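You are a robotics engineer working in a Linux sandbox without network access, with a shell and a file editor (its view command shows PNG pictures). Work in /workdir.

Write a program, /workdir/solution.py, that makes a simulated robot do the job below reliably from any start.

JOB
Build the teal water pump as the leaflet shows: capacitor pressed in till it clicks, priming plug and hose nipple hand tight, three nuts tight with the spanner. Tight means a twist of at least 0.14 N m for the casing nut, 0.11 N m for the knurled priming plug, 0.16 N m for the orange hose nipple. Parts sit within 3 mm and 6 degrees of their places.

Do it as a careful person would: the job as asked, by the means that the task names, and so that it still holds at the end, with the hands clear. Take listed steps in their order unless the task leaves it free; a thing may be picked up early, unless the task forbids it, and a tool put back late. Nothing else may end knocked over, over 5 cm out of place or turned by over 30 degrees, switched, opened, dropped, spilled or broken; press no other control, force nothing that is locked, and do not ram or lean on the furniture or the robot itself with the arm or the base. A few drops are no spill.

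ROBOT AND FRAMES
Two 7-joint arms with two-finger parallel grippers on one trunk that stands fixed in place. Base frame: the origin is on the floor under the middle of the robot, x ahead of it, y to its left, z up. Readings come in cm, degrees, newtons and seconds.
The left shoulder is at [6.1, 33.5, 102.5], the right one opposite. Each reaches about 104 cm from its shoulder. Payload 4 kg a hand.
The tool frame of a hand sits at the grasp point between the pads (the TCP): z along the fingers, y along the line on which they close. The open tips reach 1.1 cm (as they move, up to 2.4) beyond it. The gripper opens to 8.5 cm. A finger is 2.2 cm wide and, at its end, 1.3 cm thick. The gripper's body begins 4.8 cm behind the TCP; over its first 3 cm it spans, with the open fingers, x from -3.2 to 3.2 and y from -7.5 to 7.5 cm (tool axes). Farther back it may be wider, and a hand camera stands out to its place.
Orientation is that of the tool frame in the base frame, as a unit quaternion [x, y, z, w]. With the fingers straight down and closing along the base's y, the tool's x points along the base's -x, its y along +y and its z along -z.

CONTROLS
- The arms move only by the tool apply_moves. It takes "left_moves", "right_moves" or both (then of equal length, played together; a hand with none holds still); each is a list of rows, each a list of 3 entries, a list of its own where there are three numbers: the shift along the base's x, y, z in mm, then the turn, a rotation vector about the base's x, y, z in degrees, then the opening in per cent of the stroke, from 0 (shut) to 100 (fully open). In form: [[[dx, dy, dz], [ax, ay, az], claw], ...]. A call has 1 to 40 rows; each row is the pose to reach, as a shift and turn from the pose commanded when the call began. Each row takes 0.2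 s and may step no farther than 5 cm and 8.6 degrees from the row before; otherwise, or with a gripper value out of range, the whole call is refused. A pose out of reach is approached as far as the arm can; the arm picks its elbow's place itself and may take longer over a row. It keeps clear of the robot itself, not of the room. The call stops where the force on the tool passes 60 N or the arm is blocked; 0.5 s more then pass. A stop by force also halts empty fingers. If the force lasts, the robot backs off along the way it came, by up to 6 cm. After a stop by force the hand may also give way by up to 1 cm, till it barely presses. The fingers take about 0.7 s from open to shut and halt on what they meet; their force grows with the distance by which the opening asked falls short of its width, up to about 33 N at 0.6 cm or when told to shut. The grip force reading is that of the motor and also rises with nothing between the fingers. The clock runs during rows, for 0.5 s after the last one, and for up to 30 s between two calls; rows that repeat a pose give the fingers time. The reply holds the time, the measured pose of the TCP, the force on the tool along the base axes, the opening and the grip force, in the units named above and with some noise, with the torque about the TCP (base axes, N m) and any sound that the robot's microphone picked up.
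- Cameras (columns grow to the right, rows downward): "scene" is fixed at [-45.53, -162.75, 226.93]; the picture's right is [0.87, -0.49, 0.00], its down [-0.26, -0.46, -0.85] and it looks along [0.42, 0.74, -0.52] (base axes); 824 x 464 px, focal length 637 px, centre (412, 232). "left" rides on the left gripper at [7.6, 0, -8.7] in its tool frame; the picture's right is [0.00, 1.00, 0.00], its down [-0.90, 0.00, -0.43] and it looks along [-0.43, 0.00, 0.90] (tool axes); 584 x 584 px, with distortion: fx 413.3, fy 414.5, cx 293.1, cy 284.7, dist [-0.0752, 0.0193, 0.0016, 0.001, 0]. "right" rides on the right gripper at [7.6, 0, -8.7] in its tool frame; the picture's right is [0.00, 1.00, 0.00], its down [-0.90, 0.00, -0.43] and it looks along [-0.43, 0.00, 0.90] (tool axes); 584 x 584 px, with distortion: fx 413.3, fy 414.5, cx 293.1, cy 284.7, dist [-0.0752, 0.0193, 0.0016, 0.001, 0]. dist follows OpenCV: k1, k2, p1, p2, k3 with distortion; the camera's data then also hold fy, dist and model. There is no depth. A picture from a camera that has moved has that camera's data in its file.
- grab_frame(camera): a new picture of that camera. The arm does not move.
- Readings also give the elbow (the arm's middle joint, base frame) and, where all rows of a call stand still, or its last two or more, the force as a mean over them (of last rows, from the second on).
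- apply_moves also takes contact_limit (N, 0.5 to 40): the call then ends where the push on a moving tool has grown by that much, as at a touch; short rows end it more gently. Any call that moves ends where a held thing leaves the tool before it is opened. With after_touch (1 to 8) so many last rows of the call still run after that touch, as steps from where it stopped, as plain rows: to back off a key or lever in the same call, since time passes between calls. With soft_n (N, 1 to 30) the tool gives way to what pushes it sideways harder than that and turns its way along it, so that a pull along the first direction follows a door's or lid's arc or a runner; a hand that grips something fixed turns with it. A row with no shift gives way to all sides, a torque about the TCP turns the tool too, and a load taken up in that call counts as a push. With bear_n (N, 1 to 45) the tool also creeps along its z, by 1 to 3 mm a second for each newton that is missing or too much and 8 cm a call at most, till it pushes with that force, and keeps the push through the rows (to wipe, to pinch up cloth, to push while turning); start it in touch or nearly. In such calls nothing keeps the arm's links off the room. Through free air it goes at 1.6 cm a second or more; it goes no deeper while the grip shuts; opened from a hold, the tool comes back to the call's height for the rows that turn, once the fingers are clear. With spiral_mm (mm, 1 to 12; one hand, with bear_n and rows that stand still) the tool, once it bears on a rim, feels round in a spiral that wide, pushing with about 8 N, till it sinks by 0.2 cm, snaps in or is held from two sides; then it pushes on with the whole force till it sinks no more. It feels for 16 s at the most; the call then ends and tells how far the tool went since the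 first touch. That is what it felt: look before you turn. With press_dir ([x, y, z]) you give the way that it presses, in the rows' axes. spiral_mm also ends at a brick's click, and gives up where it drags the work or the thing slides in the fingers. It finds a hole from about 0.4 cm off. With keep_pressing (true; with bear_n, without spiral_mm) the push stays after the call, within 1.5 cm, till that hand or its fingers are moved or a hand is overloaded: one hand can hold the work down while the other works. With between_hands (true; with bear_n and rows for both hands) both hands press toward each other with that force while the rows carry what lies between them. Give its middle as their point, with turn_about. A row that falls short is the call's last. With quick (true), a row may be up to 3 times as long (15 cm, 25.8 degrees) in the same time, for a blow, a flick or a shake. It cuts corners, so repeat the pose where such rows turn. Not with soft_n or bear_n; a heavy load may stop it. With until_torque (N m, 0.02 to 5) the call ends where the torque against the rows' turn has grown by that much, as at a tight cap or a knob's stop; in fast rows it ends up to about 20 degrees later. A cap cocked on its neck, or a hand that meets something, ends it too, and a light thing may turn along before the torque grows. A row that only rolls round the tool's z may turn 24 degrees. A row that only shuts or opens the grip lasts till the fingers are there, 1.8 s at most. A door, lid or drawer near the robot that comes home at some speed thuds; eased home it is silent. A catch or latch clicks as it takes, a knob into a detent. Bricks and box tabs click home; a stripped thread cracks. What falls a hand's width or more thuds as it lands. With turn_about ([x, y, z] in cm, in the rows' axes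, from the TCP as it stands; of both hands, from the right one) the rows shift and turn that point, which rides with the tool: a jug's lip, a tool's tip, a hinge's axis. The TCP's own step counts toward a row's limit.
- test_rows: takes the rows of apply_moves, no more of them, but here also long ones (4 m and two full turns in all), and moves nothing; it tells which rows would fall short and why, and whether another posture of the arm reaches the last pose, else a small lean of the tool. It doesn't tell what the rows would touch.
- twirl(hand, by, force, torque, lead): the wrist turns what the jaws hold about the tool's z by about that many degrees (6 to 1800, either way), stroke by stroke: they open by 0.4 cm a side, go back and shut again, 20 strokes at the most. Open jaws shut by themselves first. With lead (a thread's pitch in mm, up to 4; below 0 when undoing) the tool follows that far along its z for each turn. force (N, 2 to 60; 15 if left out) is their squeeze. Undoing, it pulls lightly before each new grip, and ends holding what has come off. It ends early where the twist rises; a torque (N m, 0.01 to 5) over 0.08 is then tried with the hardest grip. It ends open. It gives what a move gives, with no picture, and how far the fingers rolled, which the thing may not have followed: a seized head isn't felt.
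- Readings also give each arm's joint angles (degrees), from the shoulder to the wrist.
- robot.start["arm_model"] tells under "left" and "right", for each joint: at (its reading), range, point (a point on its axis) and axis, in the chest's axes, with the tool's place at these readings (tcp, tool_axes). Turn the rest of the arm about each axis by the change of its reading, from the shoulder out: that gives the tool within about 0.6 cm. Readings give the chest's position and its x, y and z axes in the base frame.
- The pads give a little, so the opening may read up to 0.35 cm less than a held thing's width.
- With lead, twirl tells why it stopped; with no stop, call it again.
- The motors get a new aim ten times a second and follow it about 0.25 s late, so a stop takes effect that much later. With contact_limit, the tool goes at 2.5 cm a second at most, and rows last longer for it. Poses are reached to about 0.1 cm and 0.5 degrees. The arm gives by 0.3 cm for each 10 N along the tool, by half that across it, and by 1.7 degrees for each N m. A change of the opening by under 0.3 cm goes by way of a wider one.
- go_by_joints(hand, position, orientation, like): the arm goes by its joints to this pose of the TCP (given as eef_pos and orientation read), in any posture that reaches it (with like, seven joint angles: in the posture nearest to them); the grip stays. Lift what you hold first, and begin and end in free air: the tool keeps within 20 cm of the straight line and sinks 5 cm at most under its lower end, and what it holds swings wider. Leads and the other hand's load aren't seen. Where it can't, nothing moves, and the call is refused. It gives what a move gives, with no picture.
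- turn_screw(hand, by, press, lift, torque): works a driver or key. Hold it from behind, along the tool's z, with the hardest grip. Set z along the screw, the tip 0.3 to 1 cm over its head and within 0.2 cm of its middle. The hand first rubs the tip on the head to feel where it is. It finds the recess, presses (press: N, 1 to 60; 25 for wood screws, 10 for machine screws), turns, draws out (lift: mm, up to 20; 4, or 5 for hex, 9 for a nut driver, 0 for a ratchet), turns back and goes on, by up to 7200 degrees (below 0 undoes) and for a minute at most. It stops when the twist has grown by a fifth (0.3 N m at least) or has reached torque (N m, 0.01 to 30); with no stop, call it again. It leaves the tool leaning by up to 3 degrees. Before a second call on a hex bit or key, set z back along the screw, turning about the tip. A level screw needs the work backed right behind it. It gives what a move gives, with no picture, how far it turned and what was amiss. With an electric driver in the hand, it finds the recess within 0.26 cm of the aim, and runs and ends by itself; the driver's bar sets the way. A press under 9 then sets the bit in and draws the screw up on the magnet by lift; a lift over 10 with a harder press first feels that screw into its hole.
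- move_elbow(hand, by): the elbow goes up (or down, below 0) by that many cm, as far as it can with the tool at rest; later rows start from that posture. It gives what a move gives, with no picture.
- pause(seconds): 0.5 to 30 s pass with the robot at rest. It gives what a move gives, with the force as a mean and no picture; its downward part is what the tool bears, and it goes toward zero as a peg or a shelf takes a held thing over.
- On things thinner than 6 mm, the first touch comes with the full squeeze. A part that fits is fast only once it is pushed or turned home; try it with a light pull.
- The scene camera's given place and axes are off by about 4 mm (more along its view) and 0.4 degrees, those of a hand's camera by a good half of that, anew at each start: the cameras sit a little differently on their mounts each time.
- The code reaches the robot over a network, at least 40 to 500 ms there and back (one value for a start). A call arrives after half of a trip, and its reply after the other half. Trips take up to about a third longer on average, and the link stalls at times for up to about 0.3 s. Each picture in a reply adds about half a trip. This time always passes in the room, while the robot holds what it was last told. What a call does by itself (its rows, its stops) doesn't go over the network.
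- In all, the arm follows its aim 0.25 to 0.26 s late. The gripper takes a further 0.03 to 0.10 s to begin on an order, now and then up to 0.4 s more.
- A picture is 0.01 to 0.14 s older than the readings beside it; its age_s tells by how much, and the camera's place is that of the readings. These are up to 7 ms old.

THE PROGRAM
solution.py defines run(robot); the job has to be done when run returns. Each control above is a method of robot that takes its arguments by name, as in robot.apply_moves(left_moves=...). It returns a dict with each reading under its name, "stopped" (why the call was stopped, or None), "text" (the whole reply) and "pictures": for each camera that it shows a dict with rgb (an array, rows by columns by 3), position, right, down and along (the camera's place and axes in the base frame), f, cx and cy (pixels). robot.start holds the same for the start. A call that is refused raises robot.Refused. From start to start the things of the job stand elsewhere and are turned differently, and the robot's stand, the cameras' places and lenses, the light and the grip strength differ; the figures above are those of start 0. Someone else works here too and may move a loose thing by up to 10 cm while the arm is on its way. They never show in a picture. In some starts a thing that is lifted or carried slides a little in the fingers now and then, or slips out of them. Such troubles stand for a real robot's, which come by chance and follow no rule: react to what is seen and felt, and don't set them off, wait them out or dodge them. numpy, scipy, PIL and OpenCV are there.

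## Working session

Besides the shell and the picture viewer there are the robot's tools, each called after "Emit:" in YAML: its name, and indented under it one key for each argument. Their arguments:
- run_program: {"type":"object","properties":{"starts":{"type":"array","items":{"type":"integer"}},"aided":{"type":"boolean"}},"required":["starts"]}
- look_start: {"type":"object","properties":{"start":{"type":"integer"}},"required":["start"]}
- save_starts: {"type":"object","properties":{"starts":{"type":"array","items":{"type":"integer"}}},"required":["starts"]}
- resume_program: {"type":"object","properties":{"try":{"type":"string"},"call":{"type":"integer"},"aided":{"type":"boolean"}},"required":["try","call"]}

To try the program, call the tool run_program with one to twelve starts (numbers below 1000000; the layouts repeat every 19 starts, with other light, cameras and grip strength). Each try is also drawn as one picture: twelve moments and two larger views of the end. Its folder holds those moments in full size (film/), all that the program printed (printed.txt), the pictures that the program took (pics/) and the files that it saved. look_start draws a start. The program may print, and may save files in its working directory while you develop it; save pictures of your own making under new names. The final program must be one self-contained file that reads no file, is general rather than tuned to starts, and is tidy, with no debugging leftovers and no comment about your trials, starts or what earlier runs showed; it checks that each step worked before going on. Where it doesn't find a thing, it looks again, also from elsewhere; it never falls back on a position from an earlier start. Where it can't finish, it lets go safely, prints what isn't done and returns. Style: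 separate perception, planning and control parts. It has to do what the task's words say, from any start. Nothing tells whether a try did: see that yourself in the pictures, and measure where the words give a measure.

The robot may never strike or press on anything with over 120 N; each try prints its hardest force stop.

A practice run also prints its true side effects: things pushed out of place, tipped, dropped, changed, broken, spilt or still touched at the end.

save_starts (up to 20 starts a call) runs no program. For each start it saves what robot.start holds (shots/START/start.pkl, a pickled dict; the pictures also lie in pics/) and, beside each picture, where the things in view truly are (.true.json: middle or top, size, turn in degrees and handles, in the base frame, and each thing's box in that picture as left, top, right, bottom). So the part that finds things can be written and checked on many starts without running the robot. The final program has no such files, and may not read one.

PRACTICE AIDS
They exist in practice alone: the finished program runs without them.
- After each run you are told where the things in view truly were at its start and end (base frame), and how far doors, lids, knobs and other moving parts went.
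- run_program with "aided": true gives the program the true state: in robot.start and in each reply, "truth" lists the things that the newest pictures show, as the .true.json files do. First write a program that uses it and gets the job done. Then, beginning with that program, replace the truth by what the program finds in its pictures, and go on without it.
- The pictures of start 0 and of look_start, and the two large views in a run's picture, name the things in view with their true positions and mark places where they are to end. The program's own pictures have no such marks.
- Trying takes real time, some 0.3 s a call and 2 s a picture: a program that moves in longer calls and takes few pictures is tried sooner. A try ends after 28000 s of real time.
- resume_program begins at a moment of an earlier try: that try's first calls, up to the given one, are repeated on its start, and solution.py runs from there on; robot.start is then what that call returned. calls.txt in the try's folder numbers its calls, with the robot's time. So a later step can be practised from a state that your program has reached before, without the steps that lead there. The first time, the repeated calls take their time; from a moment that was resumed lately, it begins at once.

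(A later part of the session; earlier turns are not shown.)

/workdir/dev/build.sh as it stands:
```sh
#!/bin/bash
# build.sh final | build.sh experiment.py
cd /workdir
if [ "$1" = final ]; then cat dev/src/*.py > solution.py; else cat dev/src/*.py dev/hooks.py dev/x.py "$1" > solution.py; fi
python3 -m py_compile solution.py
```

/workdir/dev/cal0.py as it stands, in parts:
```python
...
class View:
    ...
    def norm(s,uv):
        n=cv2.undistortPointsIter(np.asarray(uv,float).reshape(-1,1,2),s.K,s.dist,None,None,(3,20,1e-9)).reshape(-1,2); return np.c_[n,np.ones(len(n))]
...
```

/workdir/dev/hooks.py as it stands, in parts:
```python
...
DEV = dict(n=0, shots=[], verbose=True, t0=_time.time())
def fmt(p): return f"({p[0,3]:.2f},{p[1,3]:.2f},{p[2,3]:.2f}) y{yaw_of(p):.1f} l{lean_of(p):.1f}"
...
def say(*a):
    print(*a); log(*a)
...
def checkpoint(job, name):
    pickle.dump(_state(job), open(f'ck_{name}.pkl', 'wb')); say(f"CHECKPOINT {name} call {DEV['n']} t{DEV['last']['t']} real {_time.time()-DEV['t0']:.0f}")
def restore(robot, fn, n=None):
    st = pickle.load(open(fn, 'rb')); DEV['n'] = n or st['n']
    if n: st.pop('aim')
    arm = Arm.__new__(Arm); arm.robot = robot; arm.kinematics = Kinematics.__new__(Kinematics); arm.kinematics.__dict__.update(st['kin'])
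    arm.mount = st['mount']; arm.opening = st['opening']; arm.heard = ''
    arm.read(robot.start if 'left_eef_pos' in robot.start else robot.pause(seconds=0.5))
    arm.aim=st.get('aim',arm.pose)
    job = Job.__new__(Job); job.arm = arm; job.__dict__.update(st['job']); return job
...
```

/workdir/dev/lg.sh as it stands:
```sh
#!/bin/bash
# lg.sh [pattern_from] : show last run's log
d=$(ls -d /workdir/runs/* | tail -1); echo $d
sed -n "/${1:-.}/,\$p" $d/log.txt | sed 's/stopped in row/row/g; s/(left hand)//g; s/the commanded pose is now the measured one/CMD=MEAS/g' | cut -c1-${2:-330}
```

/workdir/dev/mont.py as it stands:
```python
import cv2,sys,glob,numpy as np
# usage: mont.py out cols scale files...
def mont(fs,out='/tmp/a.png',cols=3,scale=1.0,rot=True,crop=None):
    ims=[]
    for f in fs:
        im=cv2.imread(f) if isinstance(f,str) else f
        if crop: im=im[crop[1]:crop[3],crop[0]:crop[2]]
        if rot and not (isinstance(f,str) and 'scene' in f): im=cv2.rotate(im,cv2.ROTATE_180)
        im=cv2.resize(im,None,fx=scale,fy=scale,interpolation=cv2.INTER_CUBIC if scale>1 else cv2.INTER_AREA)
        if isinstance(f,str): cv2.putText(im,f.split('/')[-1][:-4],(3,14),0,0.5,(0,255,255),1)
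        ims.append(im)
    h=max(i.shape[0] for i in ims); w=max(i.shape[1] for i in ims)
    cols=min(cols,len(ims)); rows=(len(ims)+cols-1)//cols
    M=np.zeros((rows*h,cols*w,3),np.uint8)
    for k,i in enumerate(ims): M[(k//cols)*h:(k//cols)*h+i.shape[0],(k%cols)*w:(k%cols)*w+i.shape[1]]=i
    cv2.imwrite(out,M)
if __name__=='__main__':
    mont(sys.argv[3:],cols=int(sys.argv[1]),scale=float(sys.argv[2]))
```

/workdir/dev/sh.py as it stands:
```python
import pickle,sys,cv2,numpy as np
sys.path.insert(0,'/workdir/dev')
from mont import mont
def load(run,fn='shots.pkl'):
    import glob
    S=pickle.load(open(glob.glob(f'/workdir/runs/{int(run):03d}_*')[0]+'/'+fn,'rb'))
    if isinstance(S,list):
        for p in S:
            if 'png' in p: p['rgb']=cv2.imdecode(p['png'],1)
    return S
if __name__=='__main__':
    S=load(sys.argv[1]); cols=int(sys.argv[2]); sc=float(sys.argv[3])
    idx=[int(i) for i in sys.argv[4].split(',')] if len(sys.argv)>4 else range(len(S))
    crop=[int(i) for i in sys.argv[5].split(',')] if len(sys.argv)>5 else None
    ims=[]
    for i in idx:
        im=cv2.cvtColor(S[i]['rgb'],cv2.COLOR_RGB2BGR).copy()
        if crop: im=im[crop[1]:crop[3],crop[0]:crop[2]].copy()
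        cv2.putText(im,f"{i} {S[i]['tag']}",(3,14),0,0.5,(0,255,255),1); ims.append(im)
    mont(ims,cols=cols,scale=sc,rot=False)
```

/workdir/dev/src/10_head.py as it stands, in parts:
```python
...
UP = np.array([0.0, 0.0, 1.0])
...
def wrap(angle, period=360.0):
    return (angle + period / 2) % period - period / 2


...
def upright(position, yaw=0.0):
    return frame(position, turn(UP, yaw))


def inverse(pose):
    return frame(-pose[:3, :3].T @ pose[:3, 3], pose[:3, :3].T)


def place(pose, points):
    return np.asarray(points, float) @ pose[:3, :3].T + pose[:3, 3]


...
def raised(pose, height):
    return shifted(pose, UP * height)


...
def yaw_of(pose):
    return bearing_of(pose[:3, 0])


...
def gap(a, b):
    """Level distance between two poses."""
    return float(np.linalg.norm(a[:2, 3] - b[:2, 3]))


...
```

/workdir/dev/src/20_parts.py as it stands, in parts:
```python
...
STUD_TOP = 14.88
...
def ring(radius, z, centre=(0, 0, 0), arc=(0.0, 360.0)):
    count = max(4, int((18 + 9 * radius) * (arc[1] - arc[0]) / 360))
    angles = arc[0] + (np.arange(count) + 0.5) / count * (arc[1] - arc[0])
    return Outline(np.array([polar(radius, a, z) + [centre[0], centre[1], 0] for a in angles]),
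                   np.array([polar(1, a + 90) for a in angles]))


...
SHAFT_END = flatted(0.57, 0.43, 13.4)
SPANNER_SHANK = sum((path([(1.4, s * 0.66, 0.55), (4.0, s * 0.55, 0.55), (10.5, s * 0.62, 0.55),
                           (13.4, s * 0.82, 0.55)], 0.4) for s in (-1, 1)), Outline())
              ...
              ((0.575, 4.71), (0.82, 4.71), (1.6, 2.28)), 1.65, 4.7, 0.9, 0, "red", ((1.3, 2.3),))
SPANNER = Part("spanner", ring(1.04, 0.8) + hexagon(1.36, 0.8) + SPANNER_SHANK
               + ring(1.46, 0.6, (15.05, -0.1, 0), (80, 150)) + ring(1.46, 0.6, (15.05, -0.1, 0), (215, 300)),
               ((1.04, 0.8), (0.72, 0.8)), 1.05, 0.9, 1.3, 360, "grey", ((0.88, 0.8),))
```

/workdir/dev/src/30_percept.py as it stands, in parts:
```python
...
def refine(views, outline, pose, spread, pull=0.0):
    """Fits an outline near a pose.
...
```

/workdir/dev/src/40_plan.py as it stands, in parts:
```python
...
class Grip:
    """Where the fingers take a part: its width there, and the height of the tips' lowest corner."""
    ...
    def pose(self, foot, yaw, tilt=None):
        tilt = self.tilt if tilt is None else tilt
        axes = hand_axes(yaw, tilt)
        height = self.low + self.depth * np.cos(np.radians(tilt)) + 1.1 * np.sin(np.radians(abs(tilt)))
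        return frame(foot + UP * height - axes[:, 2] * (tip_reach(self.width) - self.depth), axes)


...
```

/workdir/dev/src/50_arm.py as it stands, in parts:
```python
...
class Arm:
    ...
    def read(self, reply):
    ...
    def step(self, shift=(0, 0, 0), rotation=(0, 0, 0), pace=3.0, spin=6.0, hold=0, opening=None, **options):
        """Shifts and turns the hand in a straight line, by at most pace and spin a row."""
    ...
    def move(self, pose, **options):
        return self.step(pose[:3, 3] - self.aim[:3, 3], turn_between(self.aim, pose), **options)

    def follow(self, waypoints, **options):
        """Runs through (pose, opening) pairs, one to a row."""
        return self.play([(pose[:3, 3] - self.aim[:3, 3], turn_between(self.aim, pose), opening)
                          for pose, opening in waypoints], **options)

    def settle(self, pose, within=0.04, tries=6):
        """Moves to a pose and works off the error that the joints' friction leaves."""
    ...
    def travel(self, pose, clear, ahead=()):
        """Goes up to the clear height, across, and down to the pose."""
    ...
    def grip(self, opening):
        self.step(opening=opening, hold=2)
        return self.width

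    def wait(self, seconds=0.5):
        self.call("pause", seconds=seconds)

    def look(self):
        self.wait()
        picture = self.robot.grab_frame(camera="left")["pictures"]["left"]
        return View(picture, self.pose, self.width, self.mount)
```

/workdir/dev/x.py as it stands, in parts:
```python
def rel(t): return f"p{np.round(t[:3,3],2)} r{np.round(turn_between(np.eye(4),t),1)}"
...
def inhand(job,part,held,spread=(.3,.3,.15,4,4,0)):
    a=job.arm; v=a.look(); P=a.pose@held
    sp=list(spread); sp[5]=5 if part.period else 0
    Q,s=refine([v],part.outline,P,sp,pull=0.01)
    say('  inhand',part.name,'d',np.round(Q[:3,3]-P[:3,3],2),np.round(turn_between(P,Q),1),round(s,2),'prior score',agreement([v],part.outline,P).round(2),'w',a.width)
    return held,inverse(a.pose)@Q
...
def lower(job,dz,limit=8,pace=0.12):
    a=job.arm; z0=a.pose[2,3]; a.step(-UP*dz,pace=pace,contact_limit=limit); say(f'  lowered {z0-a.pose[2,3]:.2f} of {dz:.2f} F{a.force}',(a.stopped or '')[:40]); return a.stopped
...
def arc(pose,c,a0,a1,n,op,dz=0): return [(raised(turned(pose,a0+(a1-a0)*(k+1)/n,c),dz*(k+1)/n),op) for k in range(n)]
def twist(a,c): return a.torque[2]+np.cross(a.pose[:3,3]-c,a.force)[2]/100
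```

View /tmp/a.png

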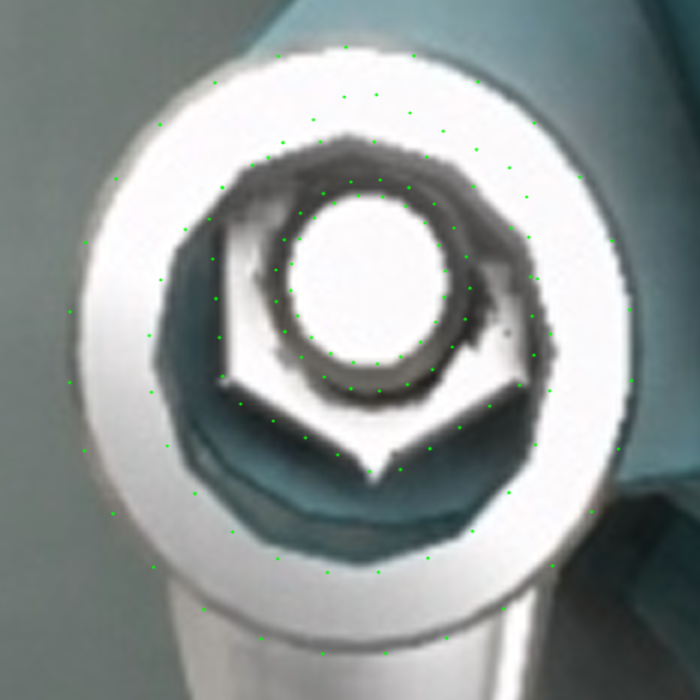

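```bash
cd /workdir; sed -i 's/SPANNER = Part("spanner", ring(1.04, 0.8) + hexagon(1.36, 0.8) + SPANNER_SHANK/SPANNER = Part("spanner", SPANNER_RING + SPANNER_SHANK/; s/((1.04, 0.8), (0.72, 0.8)), 1.05/((1.02, 0.8), (0.73, 0.8)), 1.05/' dev/src/20_parts.py
python3 - <<'E'
p='/workdir/dev/src/20_parts.py'; s=open(p).read()
s=s.replace("SPANNER_SHANK = sum","SPANNER_RING = ring(1.02, 0.8) + ring(0.73, 0.8)\nSPANNER_SHANK = sum",1); open(p,'w').write(s)
E
cat > dev/e.py <<'E'
def body(robot):
    job=restore(robot,'/workdir/runs/018_start0/ck_nut24.pkl',408); a=job.arm; B=74.03
    DEV['truth']=['casing nut','spanner','housing']; DEV['pauses']=True
    H=job.where['housing']; h2=job.h2
    c=place(a.pose,h2[:3,3]); ny=yaw_of(a.pose)
    a.grip(1.9); a.step(UP*6)
    P=job.where['spanner']; G=Grip(1.15,-0.3); gp=lambda P:G.pose(place(P,[7.6,0,0]),yaw_of(P)+180)
    a.travel(raised(gp(P),3),97); a.grip(2.4); v=a.look(); P,s=refine([v],SPANNER.outline,P,(.3,.3,0,0,0,2)); say(fmt(P),s)
    job.sp0=P
    a.move(raised(gp(P),1)); a.settle(gp(P),0.06,2); a.grip(0); held=inverse(a.pose)@P
    a.step(UP*3,pace=1); held,h2=inhand(job,SPANNER,held,(.2,.2,.0,0,0,2)); say(rel(h2))
    d=140+wrap(ny-140,60)
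    T=lambda z,d: upright([c[0],c[1],H[2,3]+z],d)@inverse(h2)
    a.travel(T(15.2,d),98,[T(13.6,d),T(13.6,d-45)])
    for k in range(3):
        v=a.look()
        N,s=refine([v],ring(0.3,0),upright([c[0],c[1],H[2,3]+STUD_TOP]),(.25,.25,0,0,0,0)); c=N[:3,3]
        R,s2=refine([v],SPANNER_RING,a.pose@h2,(.15,.15,0,0,0,0)); h2=inverse(a.pose)@R
        say('stud',fmt(N),s,'ring',fmt(R),s2)
        if gap(N,R)<0.04: break
        a.step((N-R)[:3,3]*[1,1,0]-UP*0.15,hold=3)
    job.h2=h2; job.c=c; job.d=d
    checkpoint(job,'span_over')
    for k in range(4):
        lower(job,0.4,4,0.1); say(fmt(inverse(H)@a.pose@h2),a.torque)
        if a.stopped or np.linalg.norm(a.torque[:2])>0.12: break
    a.look()
    checkpoint(job,'span_on')
    for tq in (0.08,0.12,0.16,0.2,0.25,0.3):
        left=yaw_of(a.pose@h2)-(d-45)
        if left<3: break
        a.step((0,0,0),(0,0,-left),spin=1.5,until_torque=tq,turn_about=[float(v) for v in (c-a.pose[:3,3])*[1,1,0]])
        say(tq,'yaw',yaw_of(a.pose@h2),'twist',twist(a,c)); a.look(); say('   rest',twist(a,c))
E
dev/build.sh dev/e.py
```

```text
(no output)
```

Emit:
resume_program:
  try: "018_start0"
  call: 408
  aided: true

```text
start 0: the program ran to its end; ended at 751 s after 45 calls; force stops 0; side effects: pm spanner is still touched; picture: runs/020_start0/film.png
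truly, at the start (base frame, cm): teal pump housing middle [74.6, 29.9, 81.4], turned -90.0 degrees; pump rotor middle [80.2, 56.5, 82.3], turned -95.0 degrees; pump bearing middle [57.4, 43.0, 75.5], turned -96.0 degrees; end shield middle [74.0, 43.7, 75.3], turned -87.0 degrees; red gasket middle [58.3, 52.1, 76.1], turned -96.0 degrees; shaft seal middle [56.8, 37.0, 75.7], turned -96.0 degrees; brass impeller middle [56.1, 30.0, 75.7], turned -96.0 degrees; teal pump casing middle [80.5, 14.8, 77.1], turned -101.0 degrees; pump capacitor middle [68.5, 6.2, 78.7], turned -90.0 degrees; casing nut middle [60.9, 19.8, 75.5], turned -82.0 degrees; casing nut middle [61.5, 15.3, 75.5], turned -82.0 degrees; casing nut middle [62.1, 10.8, 75.5], turned -82.0 degrees; knurled priming plug middle [68.5, 19.9, 76.1], turned -90.0 degrees; orange hose nipple middle [68.5, 13.5, 77.2], turned -90.0 degrees; pump parts board middle [57.3, 42.2, 75.0], turned -96.0 degrees; spanner middle [55.3, 9.4, 75.8], turned -92.0 degrees
truly, at the end (base frame, cm): teal pump housing middle [70.8, 37.6, 81.4], turned -138.0 degrees; end shield middle [72.4, 35.8, 86.1], turned -138.0 degrees; teal pump casing middle [71.9, 35.4, 89.9], turned -137.0 degrees; pump capacitor middle [66.6, 42.2, 81.3], turned -138.0 degrees; casing nut middle [73.5, 41.9, 87.9], turned -55.0 degrees; spanner middle [73.2, 49.5, 87.8], turned 92.0 degrees; rotor rest middle [80.0, 56.4, 75.3], turned -95.0 degrees; pump parts board middle [57.3, 42.2, 75.0], turned -96.0 degrees; leaflet middle [98.8, 32.6, 87.2], turned -89.0 degrees; fittings holder middle [68.5, 12.7, 74.9], turned -90.0 degrees; black test lead middle [62.4, -29.2, 74.2]; red test lead middle [62.4, -21.2, 74.2]
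(55.67,17.02,75.45) y-92.5 l0.0 0.5943813707512535
  inhand spanner d [ 0.09 -0.01  0.  ] [-0.   0.  -0.3] 0.49 prior score [0.24] w 1.37
p[7.6  0.08 2.08] r[   0.3 -179.8   -0. ]
stud (73.47,41.83,88.94) y0.0 l0.0 0.9317582246290439 ring (73.43,41.88,89.31) y135.8 l0.1 0.8753391445350753
stud (73.46,41.83,88.94) y0.0 l0.0 0.9055167828087786 ring (73.51,41.83,89.17) y135.8 l0.1 0.868812692634396
stud (73.45,41.83,88.94) y0.0 l0.0 0.9018450922663442 ring (73.50,41.83,89.05) y135.8 l0.1 0.8585157042923968
CHECKPOINT span_over call 435 t727.6 real 30
  lowered 0.41 of 0.40 F[ 1.1  0.3 -0.8] 
(-2.83,4.85,14.35) y-176.8 l0.1 [0.01 0.01 0.01]
  lowered 0.42 of 0.40 F[ 0.6 -0.2 -1.5] 
(-2.81,4.77,13.93) y-176.8 l0.1 [-0.01  0.01  0.  ]
  lowered 0.31 of 0.40 F[-2.   0.9 -0.1] 
(-2.82,4.83,13.63) y-176.8 l0.1 [-0.04  0.02 -0.09]
  lowered 0.31 of 0.40 F[-0.5  0.9  2.6] 
(-2.82,4.82,13.35) y-176.8 l0.2 [-0.14 -0.07 -0.02]
CHECKPOINT span_on call 441 t734.1 real 43
0.08 yaw 133.83180950991766 twist -0.0228340288157831
   rest -0.026659740607423595
0.12 yaw 128.39955656866601 twist -0.004224074238548881
   rest -0.033791930134369125
0.16 yaw 119.16839373059753 twist 0.052074041049847766
   rest 0.025567810473054606
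0.2 yaw 90.72905155908923 twist 0.14480405940094476
   rest 0.17178773277154102
real 84 calls 453
```

```bash
cd /workdir; dev/lg.sh '#435'; python3 dev/sh.py 20 3 2 4,5,6,7,8,9 180,0,380,200
```

```text
/workdir/runs/020_start0
#435 apply [4] [-0.4,0.0,-1.5] r0.0 c0  t727.6 R30 -> [67.95,47.17,90.93] y-44.0 l0.3 F[0.2,-0.2,-0.4] T[0.01,-0.01,0.01] w1.37 g33.0 q3,4=55,52 e30 
CHECKPOINT span_over call 435 t727.6 real 30
#436 apply [4] [-0.0,-0.0,-4.0] r0.0 c0 {'contact_limit': 4} t729.0 R31 -> [68.03,47.15,90.52] y-44.0 l0.3 F[1.1,0.3,-0.8] T[0.01,0.01,0.01] w1.37 g32.3 q3,4=55,52 e30 
  lowered 0.41 of 0.40 F[ 1.1  0.3 -0.8] 
(-2.83,4.85,14.35) y-176.8 l0.1 [0.01 0.01 0.01]
#437 apply [4] [-0.0,-0.0,-4.0] r0.0 c0 {'contact_limit': 4} t730.3 R33 -> [67.98,47.09,90.1] y-44.0 l0.3 F[0.6,-0.2,-1.5] T[-0.01,0.01,0.0] w1.37 g32.9 q3,4=54,53 e30 
  lowered 0.42 of 0.40 F[ 0.6 -0.2 -1.5] 
(-2.81,4.77,13.93) y-176.8 l0.1 [-0.01  0.01  0.  ]
#438 apply [4] [-0.0,-0.0,-4.0] r0.0 c0 {'contact_limit': 4} t731.7 R36 -> [68.02,47.14,89.79] y-44.0 l0.2 F[-2.0,0.9,-0.1] T[-0.04,0.02,-0.09] w1.37 g32.7 q3,4=54,53 e30 
  lowered 0.31 of 0.40 F[-2.   0.9 -0.1] 
(-2.82,4.83,13.63) y-176.8 l0.1 [-0.04  0.02 -0.09]
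#439 apply [4] [-0.0,-0.0,-4.0] r0.0 c0 {'contact_limit': 4} t733.1 R39 -> [68.01,47.14,89.48] y-44.0 l0.1 F[-0.5,0.9,2.6] T[-0.14,-0.07,-0.02] w1.37 g32.5 q3,4=54,54 e30 
  lowered 0.31 of 0.40 F[-0.5  0.9  2.6] 
(-2.82,4.82,13.35) y-176.8 l0.2 [-0.14 -0.07 -0.02]
#440 pause  {'seconds': 0.5} t734.1 R42 -> [68.01,47.15,89.42] y-44.0 l0.1 F[-0.5,-0.2,2.0] T[-0.14,-0.16,-0.03] w1.37 g32.6 q3,4=54,54 e30 
#441 picture 5
   T housing [70.8, 37.6, 81.4] y-138.0 t0; nut [73.5, 41.9, 87.9] y-13.0 t0; spanner [67.9, 47.1, 87.7] y137.0 t3
CHECKPOINT span_on call 441 t734.1 real 43
#442 apply [31] [0.0,0.0,0.0] r45.0 c0 {'until_torque': 0.08,'turn_about': [5.4439746724455915,-5.317982533592279,-0.0]} t735.5 R46 -> [68.16,47.34,89.37] y-46.0 l0.3 F[-0.6,0.3,0.2] T[0.02,0.0,-0.04] w1.37 g33.1 q3,4=53,53 e30 row 3 : the torque grew by the amount asked; CMD=MEAS
0.08 yaw 133.83180950991766 twist -0.0228340288157831
#443 pause  {'seconds': 0.5} t736.5 R49 -> [68.17,47.34,89.38] y-46.0 l0.3 F[-0.4,1.3,-1.3] T[0.05,0.02,0.02] w1.37 g32.5 q3,4=53,53 e30 
#444 picture 6
   T housing [70.8, 37.6, 81.4] y-138.0 t0; nut [73.5, 41.9, 87.9] y-13.0 t0; spanner [68.1, 47.3, 87.7] y135.0 t3
   rest -0.026659740607423595
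#445 apply [29] [0.0,0.0,0.0] r43.1 c0 {'until_torque': 0.12,'turn_about': [5.283974672445595,-5.507982533592283,-0.0]} t738.2 R55 -> [68.73,47.78,89.37] y-51.4 l0.4 F[0.3,-0.5,0.1] T[0.01,0.0,-0.01] w1.37 g33.1 q3,4=52,51 e31 row 5 : the torque grew by the amount asked; CMD=MEAS
0.12 yaw 128.39955656866601 twist -0.004224074238548881
#446 pause  {'seconds': 0.5} t739.2 R57 -> [68.72,47.78,89.36] y-51.4 l0.4 F[0.4,0.0,-0.5] T[-0.01,-0.01,-0.01] w1.37 g32.5 q3,4=52,51 e31 
#447 picture 7
   T housing [70.8, 37.6, 81.4] y-138.0 t0; nut [73.5, 41.9, 87.9] y-18.0 t0; spanner [68.6, 47.7, 87.7] y130.0 t3
   rest -0.033791930134369125
#448 apply [26] [0.0,0.0,0.0] r37.6 c0 {'until_torque': 0.16,'turn_about': [4.733974672445598,-5.947982533592281,-0.0]} t742.1 R65 -> [69.72,48.47,89.51] y-60.7 l0.3 F[-0.2,0.3,-0.8] T[0.01,0.01,0.05] w1.37 g32.8 q3,4=50,46 e33 row 9 : the torque grew by the amount asked; CMD=MEAS
0.16 yaw 119.16839373059753 twist 0.052074041049847766
#449 pause  {'seconds': 0.5} t743.1 R67 -> [69.71,48.47,89.49] y-60.7 l0.3 F[0.8,-1.3,-0.4] T[-0.05,-0.05,0.03] w1.37 g33.2 q3,4=50,46 e33 
#450 picture 8
   T housing [70.8, 37.6, 81.4] y-138.0 t0; nut [73.5, 41.9, 87.9] y-28.0 t0; spanner [69.6, 48.4, 87.8] y120.0 t3
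   rest 0.025567810473054606
#451 apply [19] [0.0,0.0,0.0] r28.4 c0 {'until_torque': 0.2,'turn_about': [3.743974672445603,-6.637982533592279,-0.0]} t750.0 R80 -> [73.3,49.45,89.49] y-89.1 l0.3 F[-1.4,1.2,1.6] T[-0.01,-0.04,0.04] w1.37 g32.4 q3,4=43,27 e37 
0.2 yaw 90.72905155908923 twist 0.14480405940094476
#452 pause  {'seconds': 0.5} t751.1 R82 -> [73.32,49.44,89.5] y-89.2 l0.3 F[-2.4,0.6,0.2] T[0.0,-0.06,-0.01] w1.37 g32.4 q3,4=43,27 e37 
#453 picture 9
   T housing [70.8, 37.6, 81.4] y-138.0 t0; nut [73.5, 41.9, 87.9] y-55.0 t0; spanner [73.2, 49.5, 87.8] y92.0 t3
   rest 0.17178773277154102
real 84 calls 453
```

View /tmp/a.png

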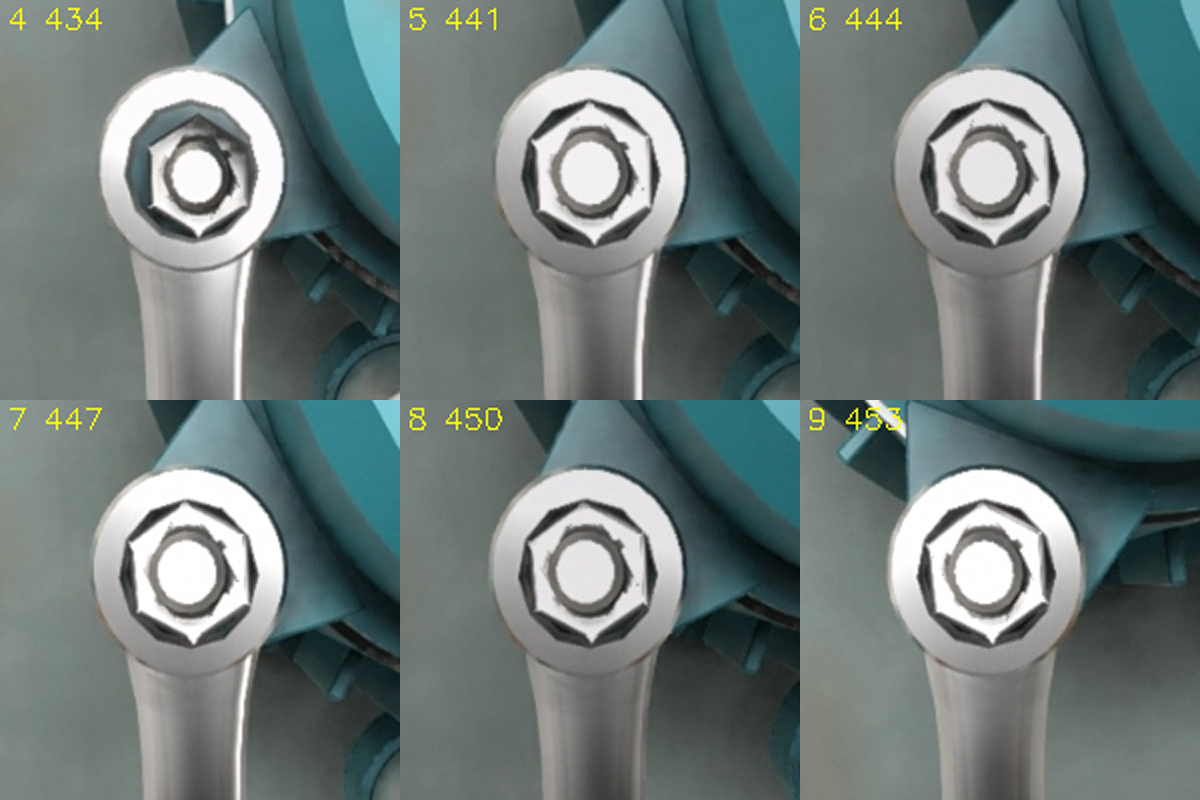

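```bash
cd /workdir
cat > dev/e.py <<'E'
def body(robot):
    job=restore(robot,'/workdir/runs/020_start0/ck_span_on.pkl',453); a=job.arm
    DEV['truth']=['casing nut','spanner','housing']; DEV['pauses']=True
    H=job.where['housing']; h2=job.h2; c=job.c
    T=lambda z,d: upright([c[0],c[1],H[2,3]+z],d)@inverse(h2)
    for stroke in range(2):
        d=yaw_of(a.pose@h2)
        a.wait(3); say('   rest',twist(a,c))
        a.follow(arc(a.aim,c,0,2.5,1,0)); a.wait(1); say('   relaxed',twist(a,c))
        a.move(T(14.6,d+2.5),pace=0.4); a.follow(arc(a.aim,c,0,60,10,0)); d+=62.5
        a.settle(T(14.5,d),0.04,2); a.look()
        a.move(T(13.7,d),pace=0.1,hold=2); say(fmt(inverse(H)@a.pose@h2),a.torque); a.look()
        for k in range(8):
            a.follow(arc(a.aim,c,0,-7.5,3,0)); t1=twist(a,c); a.wait(2)
            say(stroke,k,'yaw %.1f'%yaw_of(a.pose@h2),'twist %.3f rest %.3f'%(t1,twist(a,c)),a.reply['text'][-80:] if 'heard' in a.reply['text'] else '')
            if k%4==3: a.look()
E
dev/build.sh dev/e.py
```

```text
(no output)
```

Emit:
resume_program:
  try: "020_start0"
  call: 453
  aided: true

```text
start 0: the program ran to its end; ended at 851 s after 66 calls; force stops 0; side effects: pm spanner is still touched; picture: runs/021_start0/film.png
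truly, at the start (base frame, cm): teal pump housing middle [74.6, 29.9, 81.4], turned -90.0 degrees; pump rotor middle [80.2, 56.5, 82.3], turned -95.0 degrees; pump bearing middle [57.4, 43.0, 75.5], turned -96.0 degrees; end shield middle [74.0, 43.7, 75.3], turned -87.0 degrees; red gasket middle [58.3, 52.1, 76.1], turned -96.0 degrees; shaft seal middle [56.8, 37.0, 75.7], turned -96.0 degrees; brass impeller middle [56.1, 30.0, 75.7], turned -96.0 degrees; teal pump casing middle [80.5, 14.8, 77.1], turned -101.0 degrees; pump capacitor middle [68.5, 6.2, 78.7], turned -90.0 degrees; casing nut middle [60.9, 19.8, 75.5], turned -82.0 degrees; casing nut middle [61.5, 15.3, 75.5], turned -82.0 degrees; casing nut middle [62.1, 10.8, 75.5], turned -82.0 degrees; knurled priming plug middle [68.5, 19.9, 76.1], turned -90.0 degrees; orange hose nipple middle [68.5, 13.5, 77.2], turned -90.0 degrees; pump parts board middle [57.3, 42.2, 75.0], turned -96.0 degrees; spanner middle [55.3, 9.4, 75.8], turned -92.0 degrees
truly, at the end (base frame, cm): teal pump housing middle [70.8, 37.6, 81.4], turned -138.0 degrees; end shield middle [72.4, 35.8, 86.1], turned -138.0 degrees; teal pump casing middle [71.9, 35.5, 90.1], turned -138.0 degrees; pump capacitor middle [66.7, 42.2, 81.3], turned -138.0 degrees; casing nut middle [73.5, 41.9, 87.8], turned -143.0 degrees; spanner middle [69.3, 48.2, 88.1], turned 123.0 degrees; rotor rest middle [80.0, 56.4, 75.3], turned -95.0 degrees; pump parts board middle [57.3, 42.2, 75.0], turned -96.0 degrees; leaflet middle [98.8, 32.6, 87.2], turned -89.0 degrees; fittings holder middle [68.5, 12.7, 74.9], turned -90.0 degrees; black test lead middle [62.4, -29.2, 74.2]; red test lead middle [62.4, -21.2, 74.2]
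   rest 0.12481575109737392
   relaxed -0.0010917764249283798
(-2.83,4.80,13.65) y-133.4 l0.0 [0.02 0.   0.01]
0 0 yaw 171.8 twist 0.030 rest 0.094 
0 1 yaw 164.0 twist 0.086 rest 0.026 
0 2 yaw 156.7 twist 0.148 rest 0.201 
0 3 yaw 149.0 twist 0.134 rest 0.077 
0 4 yaw 141.4 twist 0.197 rest 0.131 
0 5 yaw 134.0 twist 0.241 rest 0.100 
0 6 yaw 126.8 twist 0.179 rest 0.116 
0 7 yaw 119.2 twist 0.223 rest 0.083 
   rest 0.08020736157879681
   relaxed -0.002690515271659838
(-2.82,4.83,13.73) y-131.0 l0.1 [-0.03 -0.07 -0.07]
1 0 yaw 174.1 twist 0.318 rest 0.273 
1 1 yaw 166.9 twist 0.220 rest 0.190 
1 2 yaw 159.1 twist 0.065 rest 0.192 
1 3 yaw 151.7 twist 0.235 rest 0.087 
1 4 yaw 144.1 twist 0.084 rest 0.100 
1 5 yaw 137.0 twist 0.155 rest 0.157 
1 6 yaw 129.4 twist 0.347 rest 0.208 
1 7 yaw 121.9 twist 0.368 rest 0.244 
real 339 calls 519
```

```bash
cd /workdir; dev/lg.sh . 220; python3 dev/sh.py 21 4 1.6 0,1,2,3,4,5,6,7 180,0,380,200
```

```text
/workdir/runs/021_start0
#454 pause  {'seconds': 3} t750.0 R89 -> [69.98,48.61,89.45] y-63.1 l0.6 F[-0.7,-0.5,0.1] T[-0.09,0.0,0.06] w1.36 g32.6 q3,4=49,45 e33 
   rest 0.12481575109737392
#455 apply [1] [-2.9,-1.6,0.0] r2.5 c0  t750.7 R92 -> [69.71,48.42,89.53] y-60.7 l0.5 F[-0.6,1.7,-1.2] T[0.02,0.04,0.0] w1.36 g32.7 q3,4=50,46 e32 
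#456 pause  {'seconds': 1} t752.3 R95 -> [69.71,48.42,89.5] y-60.7 l0.4 F[0.7,0.4,0.6] T[0.02,-0.04,0.06] w1.36 g32.2 q3,4=50,46 e32 
   relaxed -0.0010917764249283798
#457 apply [4] [0.5,0.1,13.0] r0.4 c0  t753.8 R97 -> [69.81,48.45,90.79] y-60.8 l0.1 F[0.7,0.4,-0.4] T[0.01,0.03,0.0] w1.36 g32.6 q3,4=49,45 e33 
#458 apply [10] [-38.8,-65.3,0.0] r60.0 c0  t756.4 R99 -> [65.85,41.83,90.86] y-0.6 l0.2 F[0.8,0.0,-1.3] T[-0.04,0.0,0.01] w1.36 g32.7 q3,4=62,63 e24 
#459 apply [4] [0.0,-0.0,-1.0] r0.0 c0  t757.8 R100 -> [65.86,41.89,90.72] y-0.7 l0.1 F[0.1,0.2,-0.3] T[0.01,0.01,-0.01] w1.36 g33.4 q3,4=61,63 e24 
#460 apply [4] [-0.0,0.2,-0.4] r0.0 c0  t759.1 R101 -> [65.91,41.97,90.65] y-0.7 l0.1 F[-0.1,-0.6,-0.7] T[0.02,-0.05,-0.01] w1.36 g32.7 q3,4=61,62 e24 
#461 apply [4] [-0.3,-0.3,0.0] r0.0 c0  t760.5 R102 -> [65.79,41.94,90.62] y-0.7 l0.1 F[-0.1,0.3,-0.7] T[0.03,0.03,-0.03] w1.36 g32.9 q3,4=61,63 e24 
#462 pause  {'seconds': 0.5} t761.5 R103 -> [65.79,41.94,90.62] y-0.7 l0.1 F[0.4,0.6,-1.2] T[0.0,0.02,0.0] w1.36 g32.7 q3,4=61,63 e24 
#463 picture 0
   T housing [70.8, 37.6, 81.4] y-138.0 t0; nut [73.5, 41.9, 87.9] y-29.0 t0; spanner [65.7, 41.9, 88.9] y-180.0 t3
#464 apply [10] [0.3,0.1,-7.7] r0.0 c0  t764.2 R107 -> [65.84,41.94,89.8] y-0.7 l0.1 F[0.5,-0.3,-0.2] T[0.02,0.0,0.01] w1.36 g33.1 q3,4=61,64 e24 
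(-2.83,4.80,13.65) y-133.4 l0.0 [0.02 0.   0.01]
#465 pause  {'seconds': 0.5} t765.4 R110 -> [65.84,41.94,89.82] y-0.7 l0.1 F[0.4,-0.7,-1.5] T[0.04,0.05,-0.02] w1.36 g32.8 q3,4=61,64 e24 
#466 picture 1
   T housing [70.8, 37.6, 81.4] y-138.0 t0; nut [73.5, 41.9, 87.9] y-29.0 t0; spanner [65.8, 41.8, 88.1] y-180.0 t3
#467 apply [3] [0.8,9.9,0.0] r7.5 c0  t766.8 R115 -> [65.94,42.87,89.82] y-7.9 l0.3 F[1.2,0.5,-1.4] T[-0.01,-0.06,0.08] w1.36 g32.4 q3,4=59,63 e25 
#468 pause  {'seconds': 2} t769.4 R121 -> [65.94,42.87,89.81] y-8.0 l0.2 F[-0.1,0.1,-0.2] T[-0.04,0.03,0.1] w1.36 g32.8 q3,4=59,63 e25 
0 0 yaw 171.8 twist 0.030 rest 0.094 
#469 apply [3] [2.1,9.7,0.0] r7.5 c0  t771.3 R125 -> [66.13,43.89,89.86] y-15.7 l0.6 F[-2.0,-1.3,-2.2] T[0.03,0.08,-0.05] w1.36 g32.4 q3,4=58,61 e26 
#470 pause  {'seconds': 2} t773.9 R131 -> [66.15,43.93,89.89] y-15.9 l0.5 F[-0.7,-1.8,-2.0] T[0.0,0.09,-0.12] w1.36 g32.7 q3,4=58,61 e26 
0 1 yaw 164.0 twist 0.086 rest 0.026 
#471 apply [3] [3.3,9.4,0.0] r7.5 c0  t775.0 R134 -> [66.46,44.85,89.87] y-23.2 l0.0 F[0.6,-2.8,-2.6] T[0.03,0.09,-0.03] w1.36 g33.0 q3,4=56,60 e27 
#472 pause  {'seconds': 2} t777.6 R141 -> [66.46,44.83,89.9] y-23.2 l0.3 F[-0.1,-2.4,-3.3] T[0.02,0.1,0.03] w1.36 g32.2 q3,4=56,60 e27 
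0 2 yaw 156.7 twist 0.148 rest 0.201 
#473 apply [3] [4.5,8.9,0.0] r7.5 c0  t778.8 R145 -> [66.94,45.72,89.91] y-30.9 l0.2 F[1.5,-2.8,-2.2] T[0.03,0.09,0.01] w1.36 g33.0 q3,4=54,58 e28 
#474 pause  {'seconds': 2} t781.4 R150 -> [66.95,45.74,89.91] y-30.9 l0.2 F[1.6,-2.6,-2.2] T[0.06,0.09,-0.03] w1.36 g32.6 q3,4=54,58 e28 
0 3 yaw 149.0 twist 0.134 rest 0.077 
#475 pause  {'seconds': 0.5} t782.5 R153 -> [66.95,45.74,89.91] y-30.9 l0.2 F[1.3,-2.3,-3.4] T[0.04,0.08,-0.04] w1.36 g33.0 q3,4=54,58 e29 
#476 picture 2
   T housing [70.8, 37.6, 81.4] y-138.0 t0; nut [73.5, 41.9, 87.9] y-56.0 t0; spanner [66.9, 45.7, 88.2] y150.0 t2
#477 apply [3] [5.6,8.2,0.0] r7.5 c0  t783.9 R159 -> [67.49,46.54,89.93] y-38.2 l0.3 F[-0.2,-2.3,-1.2] T[-0.07,0.01,0.05] w1.36 g32.7 q3,4=54,56 e29 
#478 pause  {'seconds': 2} t786.5 R166 -> [67.51,46.57,89.92] y-38.4 l0.2 F[-1.6,-2.1,-1.0] T[-0.01,0.05,-0.07] w1.36 g32.5 q3,4=54,56 e29 
0 4 yaw 141.4 twist 0.197 rest 0.131 
#479 apply [3] [6.6,7.4,0.0] r7.5 c0  t787.6 R170 -> [68.16,47.29,89.9] y-45.6 l0.0 F[-0.4,-3.0,-1.1] T[-0.04,0.03,0.06] w1.36 g32.4 q3,4=52,53 e30 
#480 pause  {'seconds': 2} t790.2 R178 -> [68.16,47.29,89.91] y-45.8 l0.1 F[1.6,-2.6,-2.4] T[0.05,0.03,0.05] w1.36 g32.8 q3,4=52,53 e30 
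0 5 yaw 134.0 twist 0.241 rest 0.100 
#481 apply [3] [7.6,6.5,0.0] r7.5 c0  t791.5 R181 -> [68.88,47.92,89.92] y-53.1 l0.1 F[-0.3,-2.2,0.0] T[-0.1,-0.01,0.06] w1.36 g32.7 q3,4=50,50 e32 
#482 pause  {'seconds': 2} t794.0 R187 -> [68.89,47.92,89.92] y-53.1 l0.3 F[-0.3,-0.6,1.1] T[-0.05,-0.02,0.07] w1.36 g32.6 q3,4=50,50 e32 
0 6 yaw 126.8 twist 0.179 rest 0.116 
#483 apply [3] [8.3,5.4,0.0] r7.5 c0  t795.2 R190 -> [69.71,48.46,89.9] y-60.5 l0.1 F[-2.8,-1.8,1.3] T[-0.17,-0.01,-0.03] w1.36 g32.7 q3,4=48,46 e33 
#484 pause  {'seconds': 2} t797.7 R197 -> [69.74,48.48,89.87] y-60.7 l0.0 F[-1.3,-1.8,-0.2] T[-0.1,-0.01,-0.07] w1.36 g33.2 q3,4=48,46 e33 
0 7 yaw 119.2 twist 0.223 rest 0.083 
#485 pause  {'seconds': 0.5} t798.8 R200 -> [69.74,48.48,89.87] y-60.7 l0.0 F[-2.5,-1.7,0.4] T[-0.15,0.0,-0.09] w1.36 g33.2 q3,4=48,46 e33 
#486 picture 3
   T housing [70.8, 37.6, 81.4] y-138.0 t0; nut [73.5, 41.9, 87.9] y-86.0 t0; spanner [69.6, 48.4, 88.2] y120.0 t2
#487 pause  {'seconds': 3} t802.4 R210 -> [69.75,48.48,89.87] y-60.7 l0.0 F[-0.9,-1.9,0.5] T[-0.07,0.01,-0.05] w1.36 g33.0 q3,4=48,46 e33 
   rest 0.08020736157879681
#488 apply [1] [-2.9,-1.7,0.0] r2.5 c0  t803.2 R212 -> [69.5,48.35,89.97] y-58.5 l0.2 F[-2.7,-0.9,-0.7] T[-0.05,-0.05,-0.07] w1.36 g32.9 q3,4=48,47 e32 
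#489 pause  {'seconds': 1} t804.8 R217 -> [69.5,48.35,89.98] y-58.4 l0.3 F[-1.5,-1.0,-0.1] T[-0.01,0.06,-0.14] w1.36 g32.5 q3,4=48,48 e32 
   relaxed -0.002690515271659838
#490 apply [3] [0.1,0.1,9.0] r0.1 c0  t806.7 R220 -> [69.49,48.35,90.77] y-58.2 l0.5 F[-0.2,-0.1,-0.7] T[0.04,0.01,0.0] w1.36 g33.0 q3,4=50,47 e32 
#491 apply [10] [-36.0,-66.9,0.0] r60.0 c0  t809.3 R223 -> [65.87,41.49,90.77] y1.9 l0.3 F[0.1,-0.4,-1.0] T[-0.02,0.0,0.01] w1.36 g32.8 q3,4=62,62 e24 
#492 apply [4] [0.0,0.0,-1.0] r0.0 c0  t810.6 R224 -> [65.86,41.54,90.64] y1.8 l0.2 F[0.1,0.2,-0.7] T[-0.03,-0.03,0.0] w1.36 g32.8 q3,4=62,62 e24 
#493 apply [4] [-0.0,0.4,0.1] r0.0 c0  t812.0 R225 -> [65.93,41.63,90.72] y1.9 l0.2 F[-0.3,0.5,-0.2] T[0.0,-0.02,-0.02] w1.36 g32.5 q3,4=62,62 e24 
#494 apply [4] [-0.4,-0.2,-0.4] r0.0 c0  t813.4 R226 -> [65.87,41.54,90.6] y1.8 l0.2 F[0.8,0.0,-0.7] T[-0.03,0.05,0.02] w1.36 g33.1 q3,4=62,62 e24 
#495 pause  {'seconds': 0.5} t814.4 R227 -> [65.87,41.54,90.6] y1.8 l0.2 F[0.5,-0.2,-0.9] T[0.0,-0.02,-0.03] w1.36 g32.7 q3,4=62,62 e24 
#496 picture 4
   T housing [70.8, 37.6, 81.4] y-138.0 t0; nut [73.5, 41.9, 87.9] y-86.0 t0; spanner [65.9, 41.5, 88.9] y-177.0 t2
#497 apply [10] [0.4,-0.2,-7.7] r0.0 c0  t817.1 R233 -> [65.88,41.63,89.9] y1.7 l0.2 F[1.8,-0.8,-0.9] T[-0.03,-0.07,-0.07] w1.36 g33.0 q3,4=62,63 e24 
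(-2.82,4.83,13.73) y-131.0 l0.1 [-0.03 -0.07 -0.07]
#498 pause  {'seconds': 0.5} t818.2 R236 -> [65.87,41.63,89.89] y1.7 l0.1 F[2.5,-0.5,-2.0] T[-0.03,-0.03,0.0] w1.36 g32.7 q3,4=62,63 e24 
#499 picture 5
   T housing [70.8, 37.6, 81.4] y-138.0 t0; nut [73.5, 41.9, 87.9] y-86.0 t0; spanner [65.9, 41.6, 88.2] y-178.0 t2
#500 apply [3] [0.4,9.9,0.0] r7.5 c0  t819.6 R241 -> [65.9,42.58,89.83] y-5.6 l0.1 F[1.5,-3.3,0.4] T[-0.02,-0.07,0.08] w1.36 g32.6 q3,4=60,63 e25 
#501 pause  {'seconds': 2} t822.1 R249 -> [65.9,42.58,89.83] y-5.7 l0.1 F[1.8,-3.4,-0.5] T[-0.02,-0.04,0.03] w1.36 g33.0 q3,4=60,63 e25 
1 0 yaw 174.1 twist 0.318 rest 0.273 
#502 apply [3] [1.6,9.8,0.0] r7.5 c0  t823.3 R252 -> [66.06,43.54,89.85] y-12.9 l0.3 F[-0.3,-2.5,-0.7] T[-0.08,-0.03,0.03] w1.36 g32.7 q3,4=58,62 e26 
#503 pause  {'seconds': 2} t825.8 R259 -> [66.07,43.56,89.85] y-13.0 l0.3 F[-1.2,-2.7,0.1] T[-0.04,0.0,-0.03] w1.36 g32.9 q3,4=58,62 e26 
1 1 yaw 166.9 twist 0.220 rest 0.190 
#504 apply [3] [2.9,9.5,0.0] r7.5 c0  t827.3 R264 -> [66.39,44.52,89.85] y-20.7 l0.3 F[-1.3,-1.7,-1.4] T[-0.06,0.08,-0.09] w1.36 g33.5 q3,4=57,60 e27 
#505 pause  {'seconds': 2} t829.9 R272 -> [66.39,44.53,89.86] y-20.7 l0.3 F[-1.5,-3.0,-0.5] T[-0.04,0.05,-0.06] w1.36 g32.8 q3,4=57,60 e27 
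1 2 yaw 159.1 twist 0.065 rest 0.192 
#506 apply [3] [4.1,9.0,0.0] r7.5 c0  t831.0 R275 -> [66.8,45.43,89.85] y-28.2 l0.2 F[-2.0,-2.9,0.3] T[-0.1,-0.05,-0.03] w1.36 g32.9 q3,4=56,58 e28 
#507 pause  {'seconds': 2} t833.5 R283 -> [66.79,45.41,89.84] y-28.1 l0.2 F[-1.4,-0.4,-0.8] T[-0.04,0.0,0.01] w1.36 g32.9 q3,4=56,59 e28 
1 3 yaw 151.7 twist 0.235 rest 0.087 
#508 pause  {'seconds': 0.5} t834.6 R286 -> [66.79,45.41,89.84] y-28.1 l0.2 F[-0.2,-0.1,-0.9] T[-0.06,-0.02,0.03] w1.36 g32.9 q3,4=56,58 e28 
#509 picture 6
   T housing [70.8, 37.6, 81.4] y-138.0 t0; nut [73.5, 41.9, 87.9] y-113.0 t0; spanner [66.7, 45.4, 88.1] y153.0 t2
#510 apply [3] [5.3,8.4,0.0] r7.5 c0  t835.9 R293 -> [67.29,46.28,89.8] y-35.7 l0.3 F[-0.6,-0.6,0.2] T[-0.11,-0.03,0.02] w1.36 g32.4 q3,4=53,56 e29 
#511 pause  {'seconds': 2} t838.4 R301 -> [67.29,46.28,89.8] y-35.7 l0.2 F[-0.4,-1.5,0.4] T[-0.08,-0.02,-0.01] w1.36 g32.6 q3,4=54,56 e29 
1 4 yaw 144.1 twist 0.084 rest 0.100 
#512 apply [3] [6.3,7.7,0.0] r7.5 c0  t839.6 R306 -> [67.87,46.99,89.83] y-42.8 l0.3 F[0.0,-1.7,-1.3] T[-0.01,0.02,0.06] w1.36 g32.6 q3,4=52,54 e30 
#513 pause  {'seconds': 2} t842.1 R314 -> [67.87,46.99,89.84] y-42.8 l0.3 F[1.6,-2.5,-1.8] T[0.02,0.07,0.1] w1.36 g32.7 q3,4=52,54 e30 
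1 5 yaw 137.0 twist 0.155 rest 0.157 
#514 apply [3] [7.3,6.8,0.0] r7.5 c0  t843.3 R317 -> [68.6,47.68,89.86] y-50.3 l0.3 F[-0.7,-2.4,0.1] T[-0.06,0.06,0.19] w1.36 g33.2 q3,4=50,50 e31 
#515 pause  {'seconds': 2} t845.9 R324 -> [68.6,47.68,89.85] y-50.4 l0.3 F[-0.5,-0.6,-1.0] T[-0.05,0.0,0.15] w1.36 g32.9 q3,4=50,51 e31 
1 6 yaw 129.4 twist 0.347 rest 0.208 
#516 apply [3] [8.1,5.8,0.0] r7.5 c0  t847.0 R328 -> [69.37,48.29,89.86] y-57.9 l0.3 F[-2.2,-0.4,0.1] T[-0.07,-0.04,0.21] w1.36 g32.8 q3,4=49,47 e32 
#517 pause  {'seconds': 2} t849.6 R334 -> [69.37,48.29,89.87] y-57.9 l0.3 F[-1.2,1.3,-0.3] T[-0.02,-0.01,0.22] w1.36 g33.0 q3,4=49,47 e32 
1 7 yaw 121.9 twist 0.368 rest 0.244 
#518 pause  {'seconds': 0.5} t850.6 R338 -> [69.38,48.29,89.87] y-58.0 l0.3 F[-0.5,0.9,-0.6] T[0.0,0.01,0.22] w1.36 g32.4 q3,4=49,47 e32 
#519 picture 7
   T housing [70.8, 37.6, 81.4] y-138.0 t0; nut [73.5, 41.9, 87.8] y-143.0 t0; spanner [69.3, 48.2, 88.1] y123.0 t2
real 339 calls 519
```

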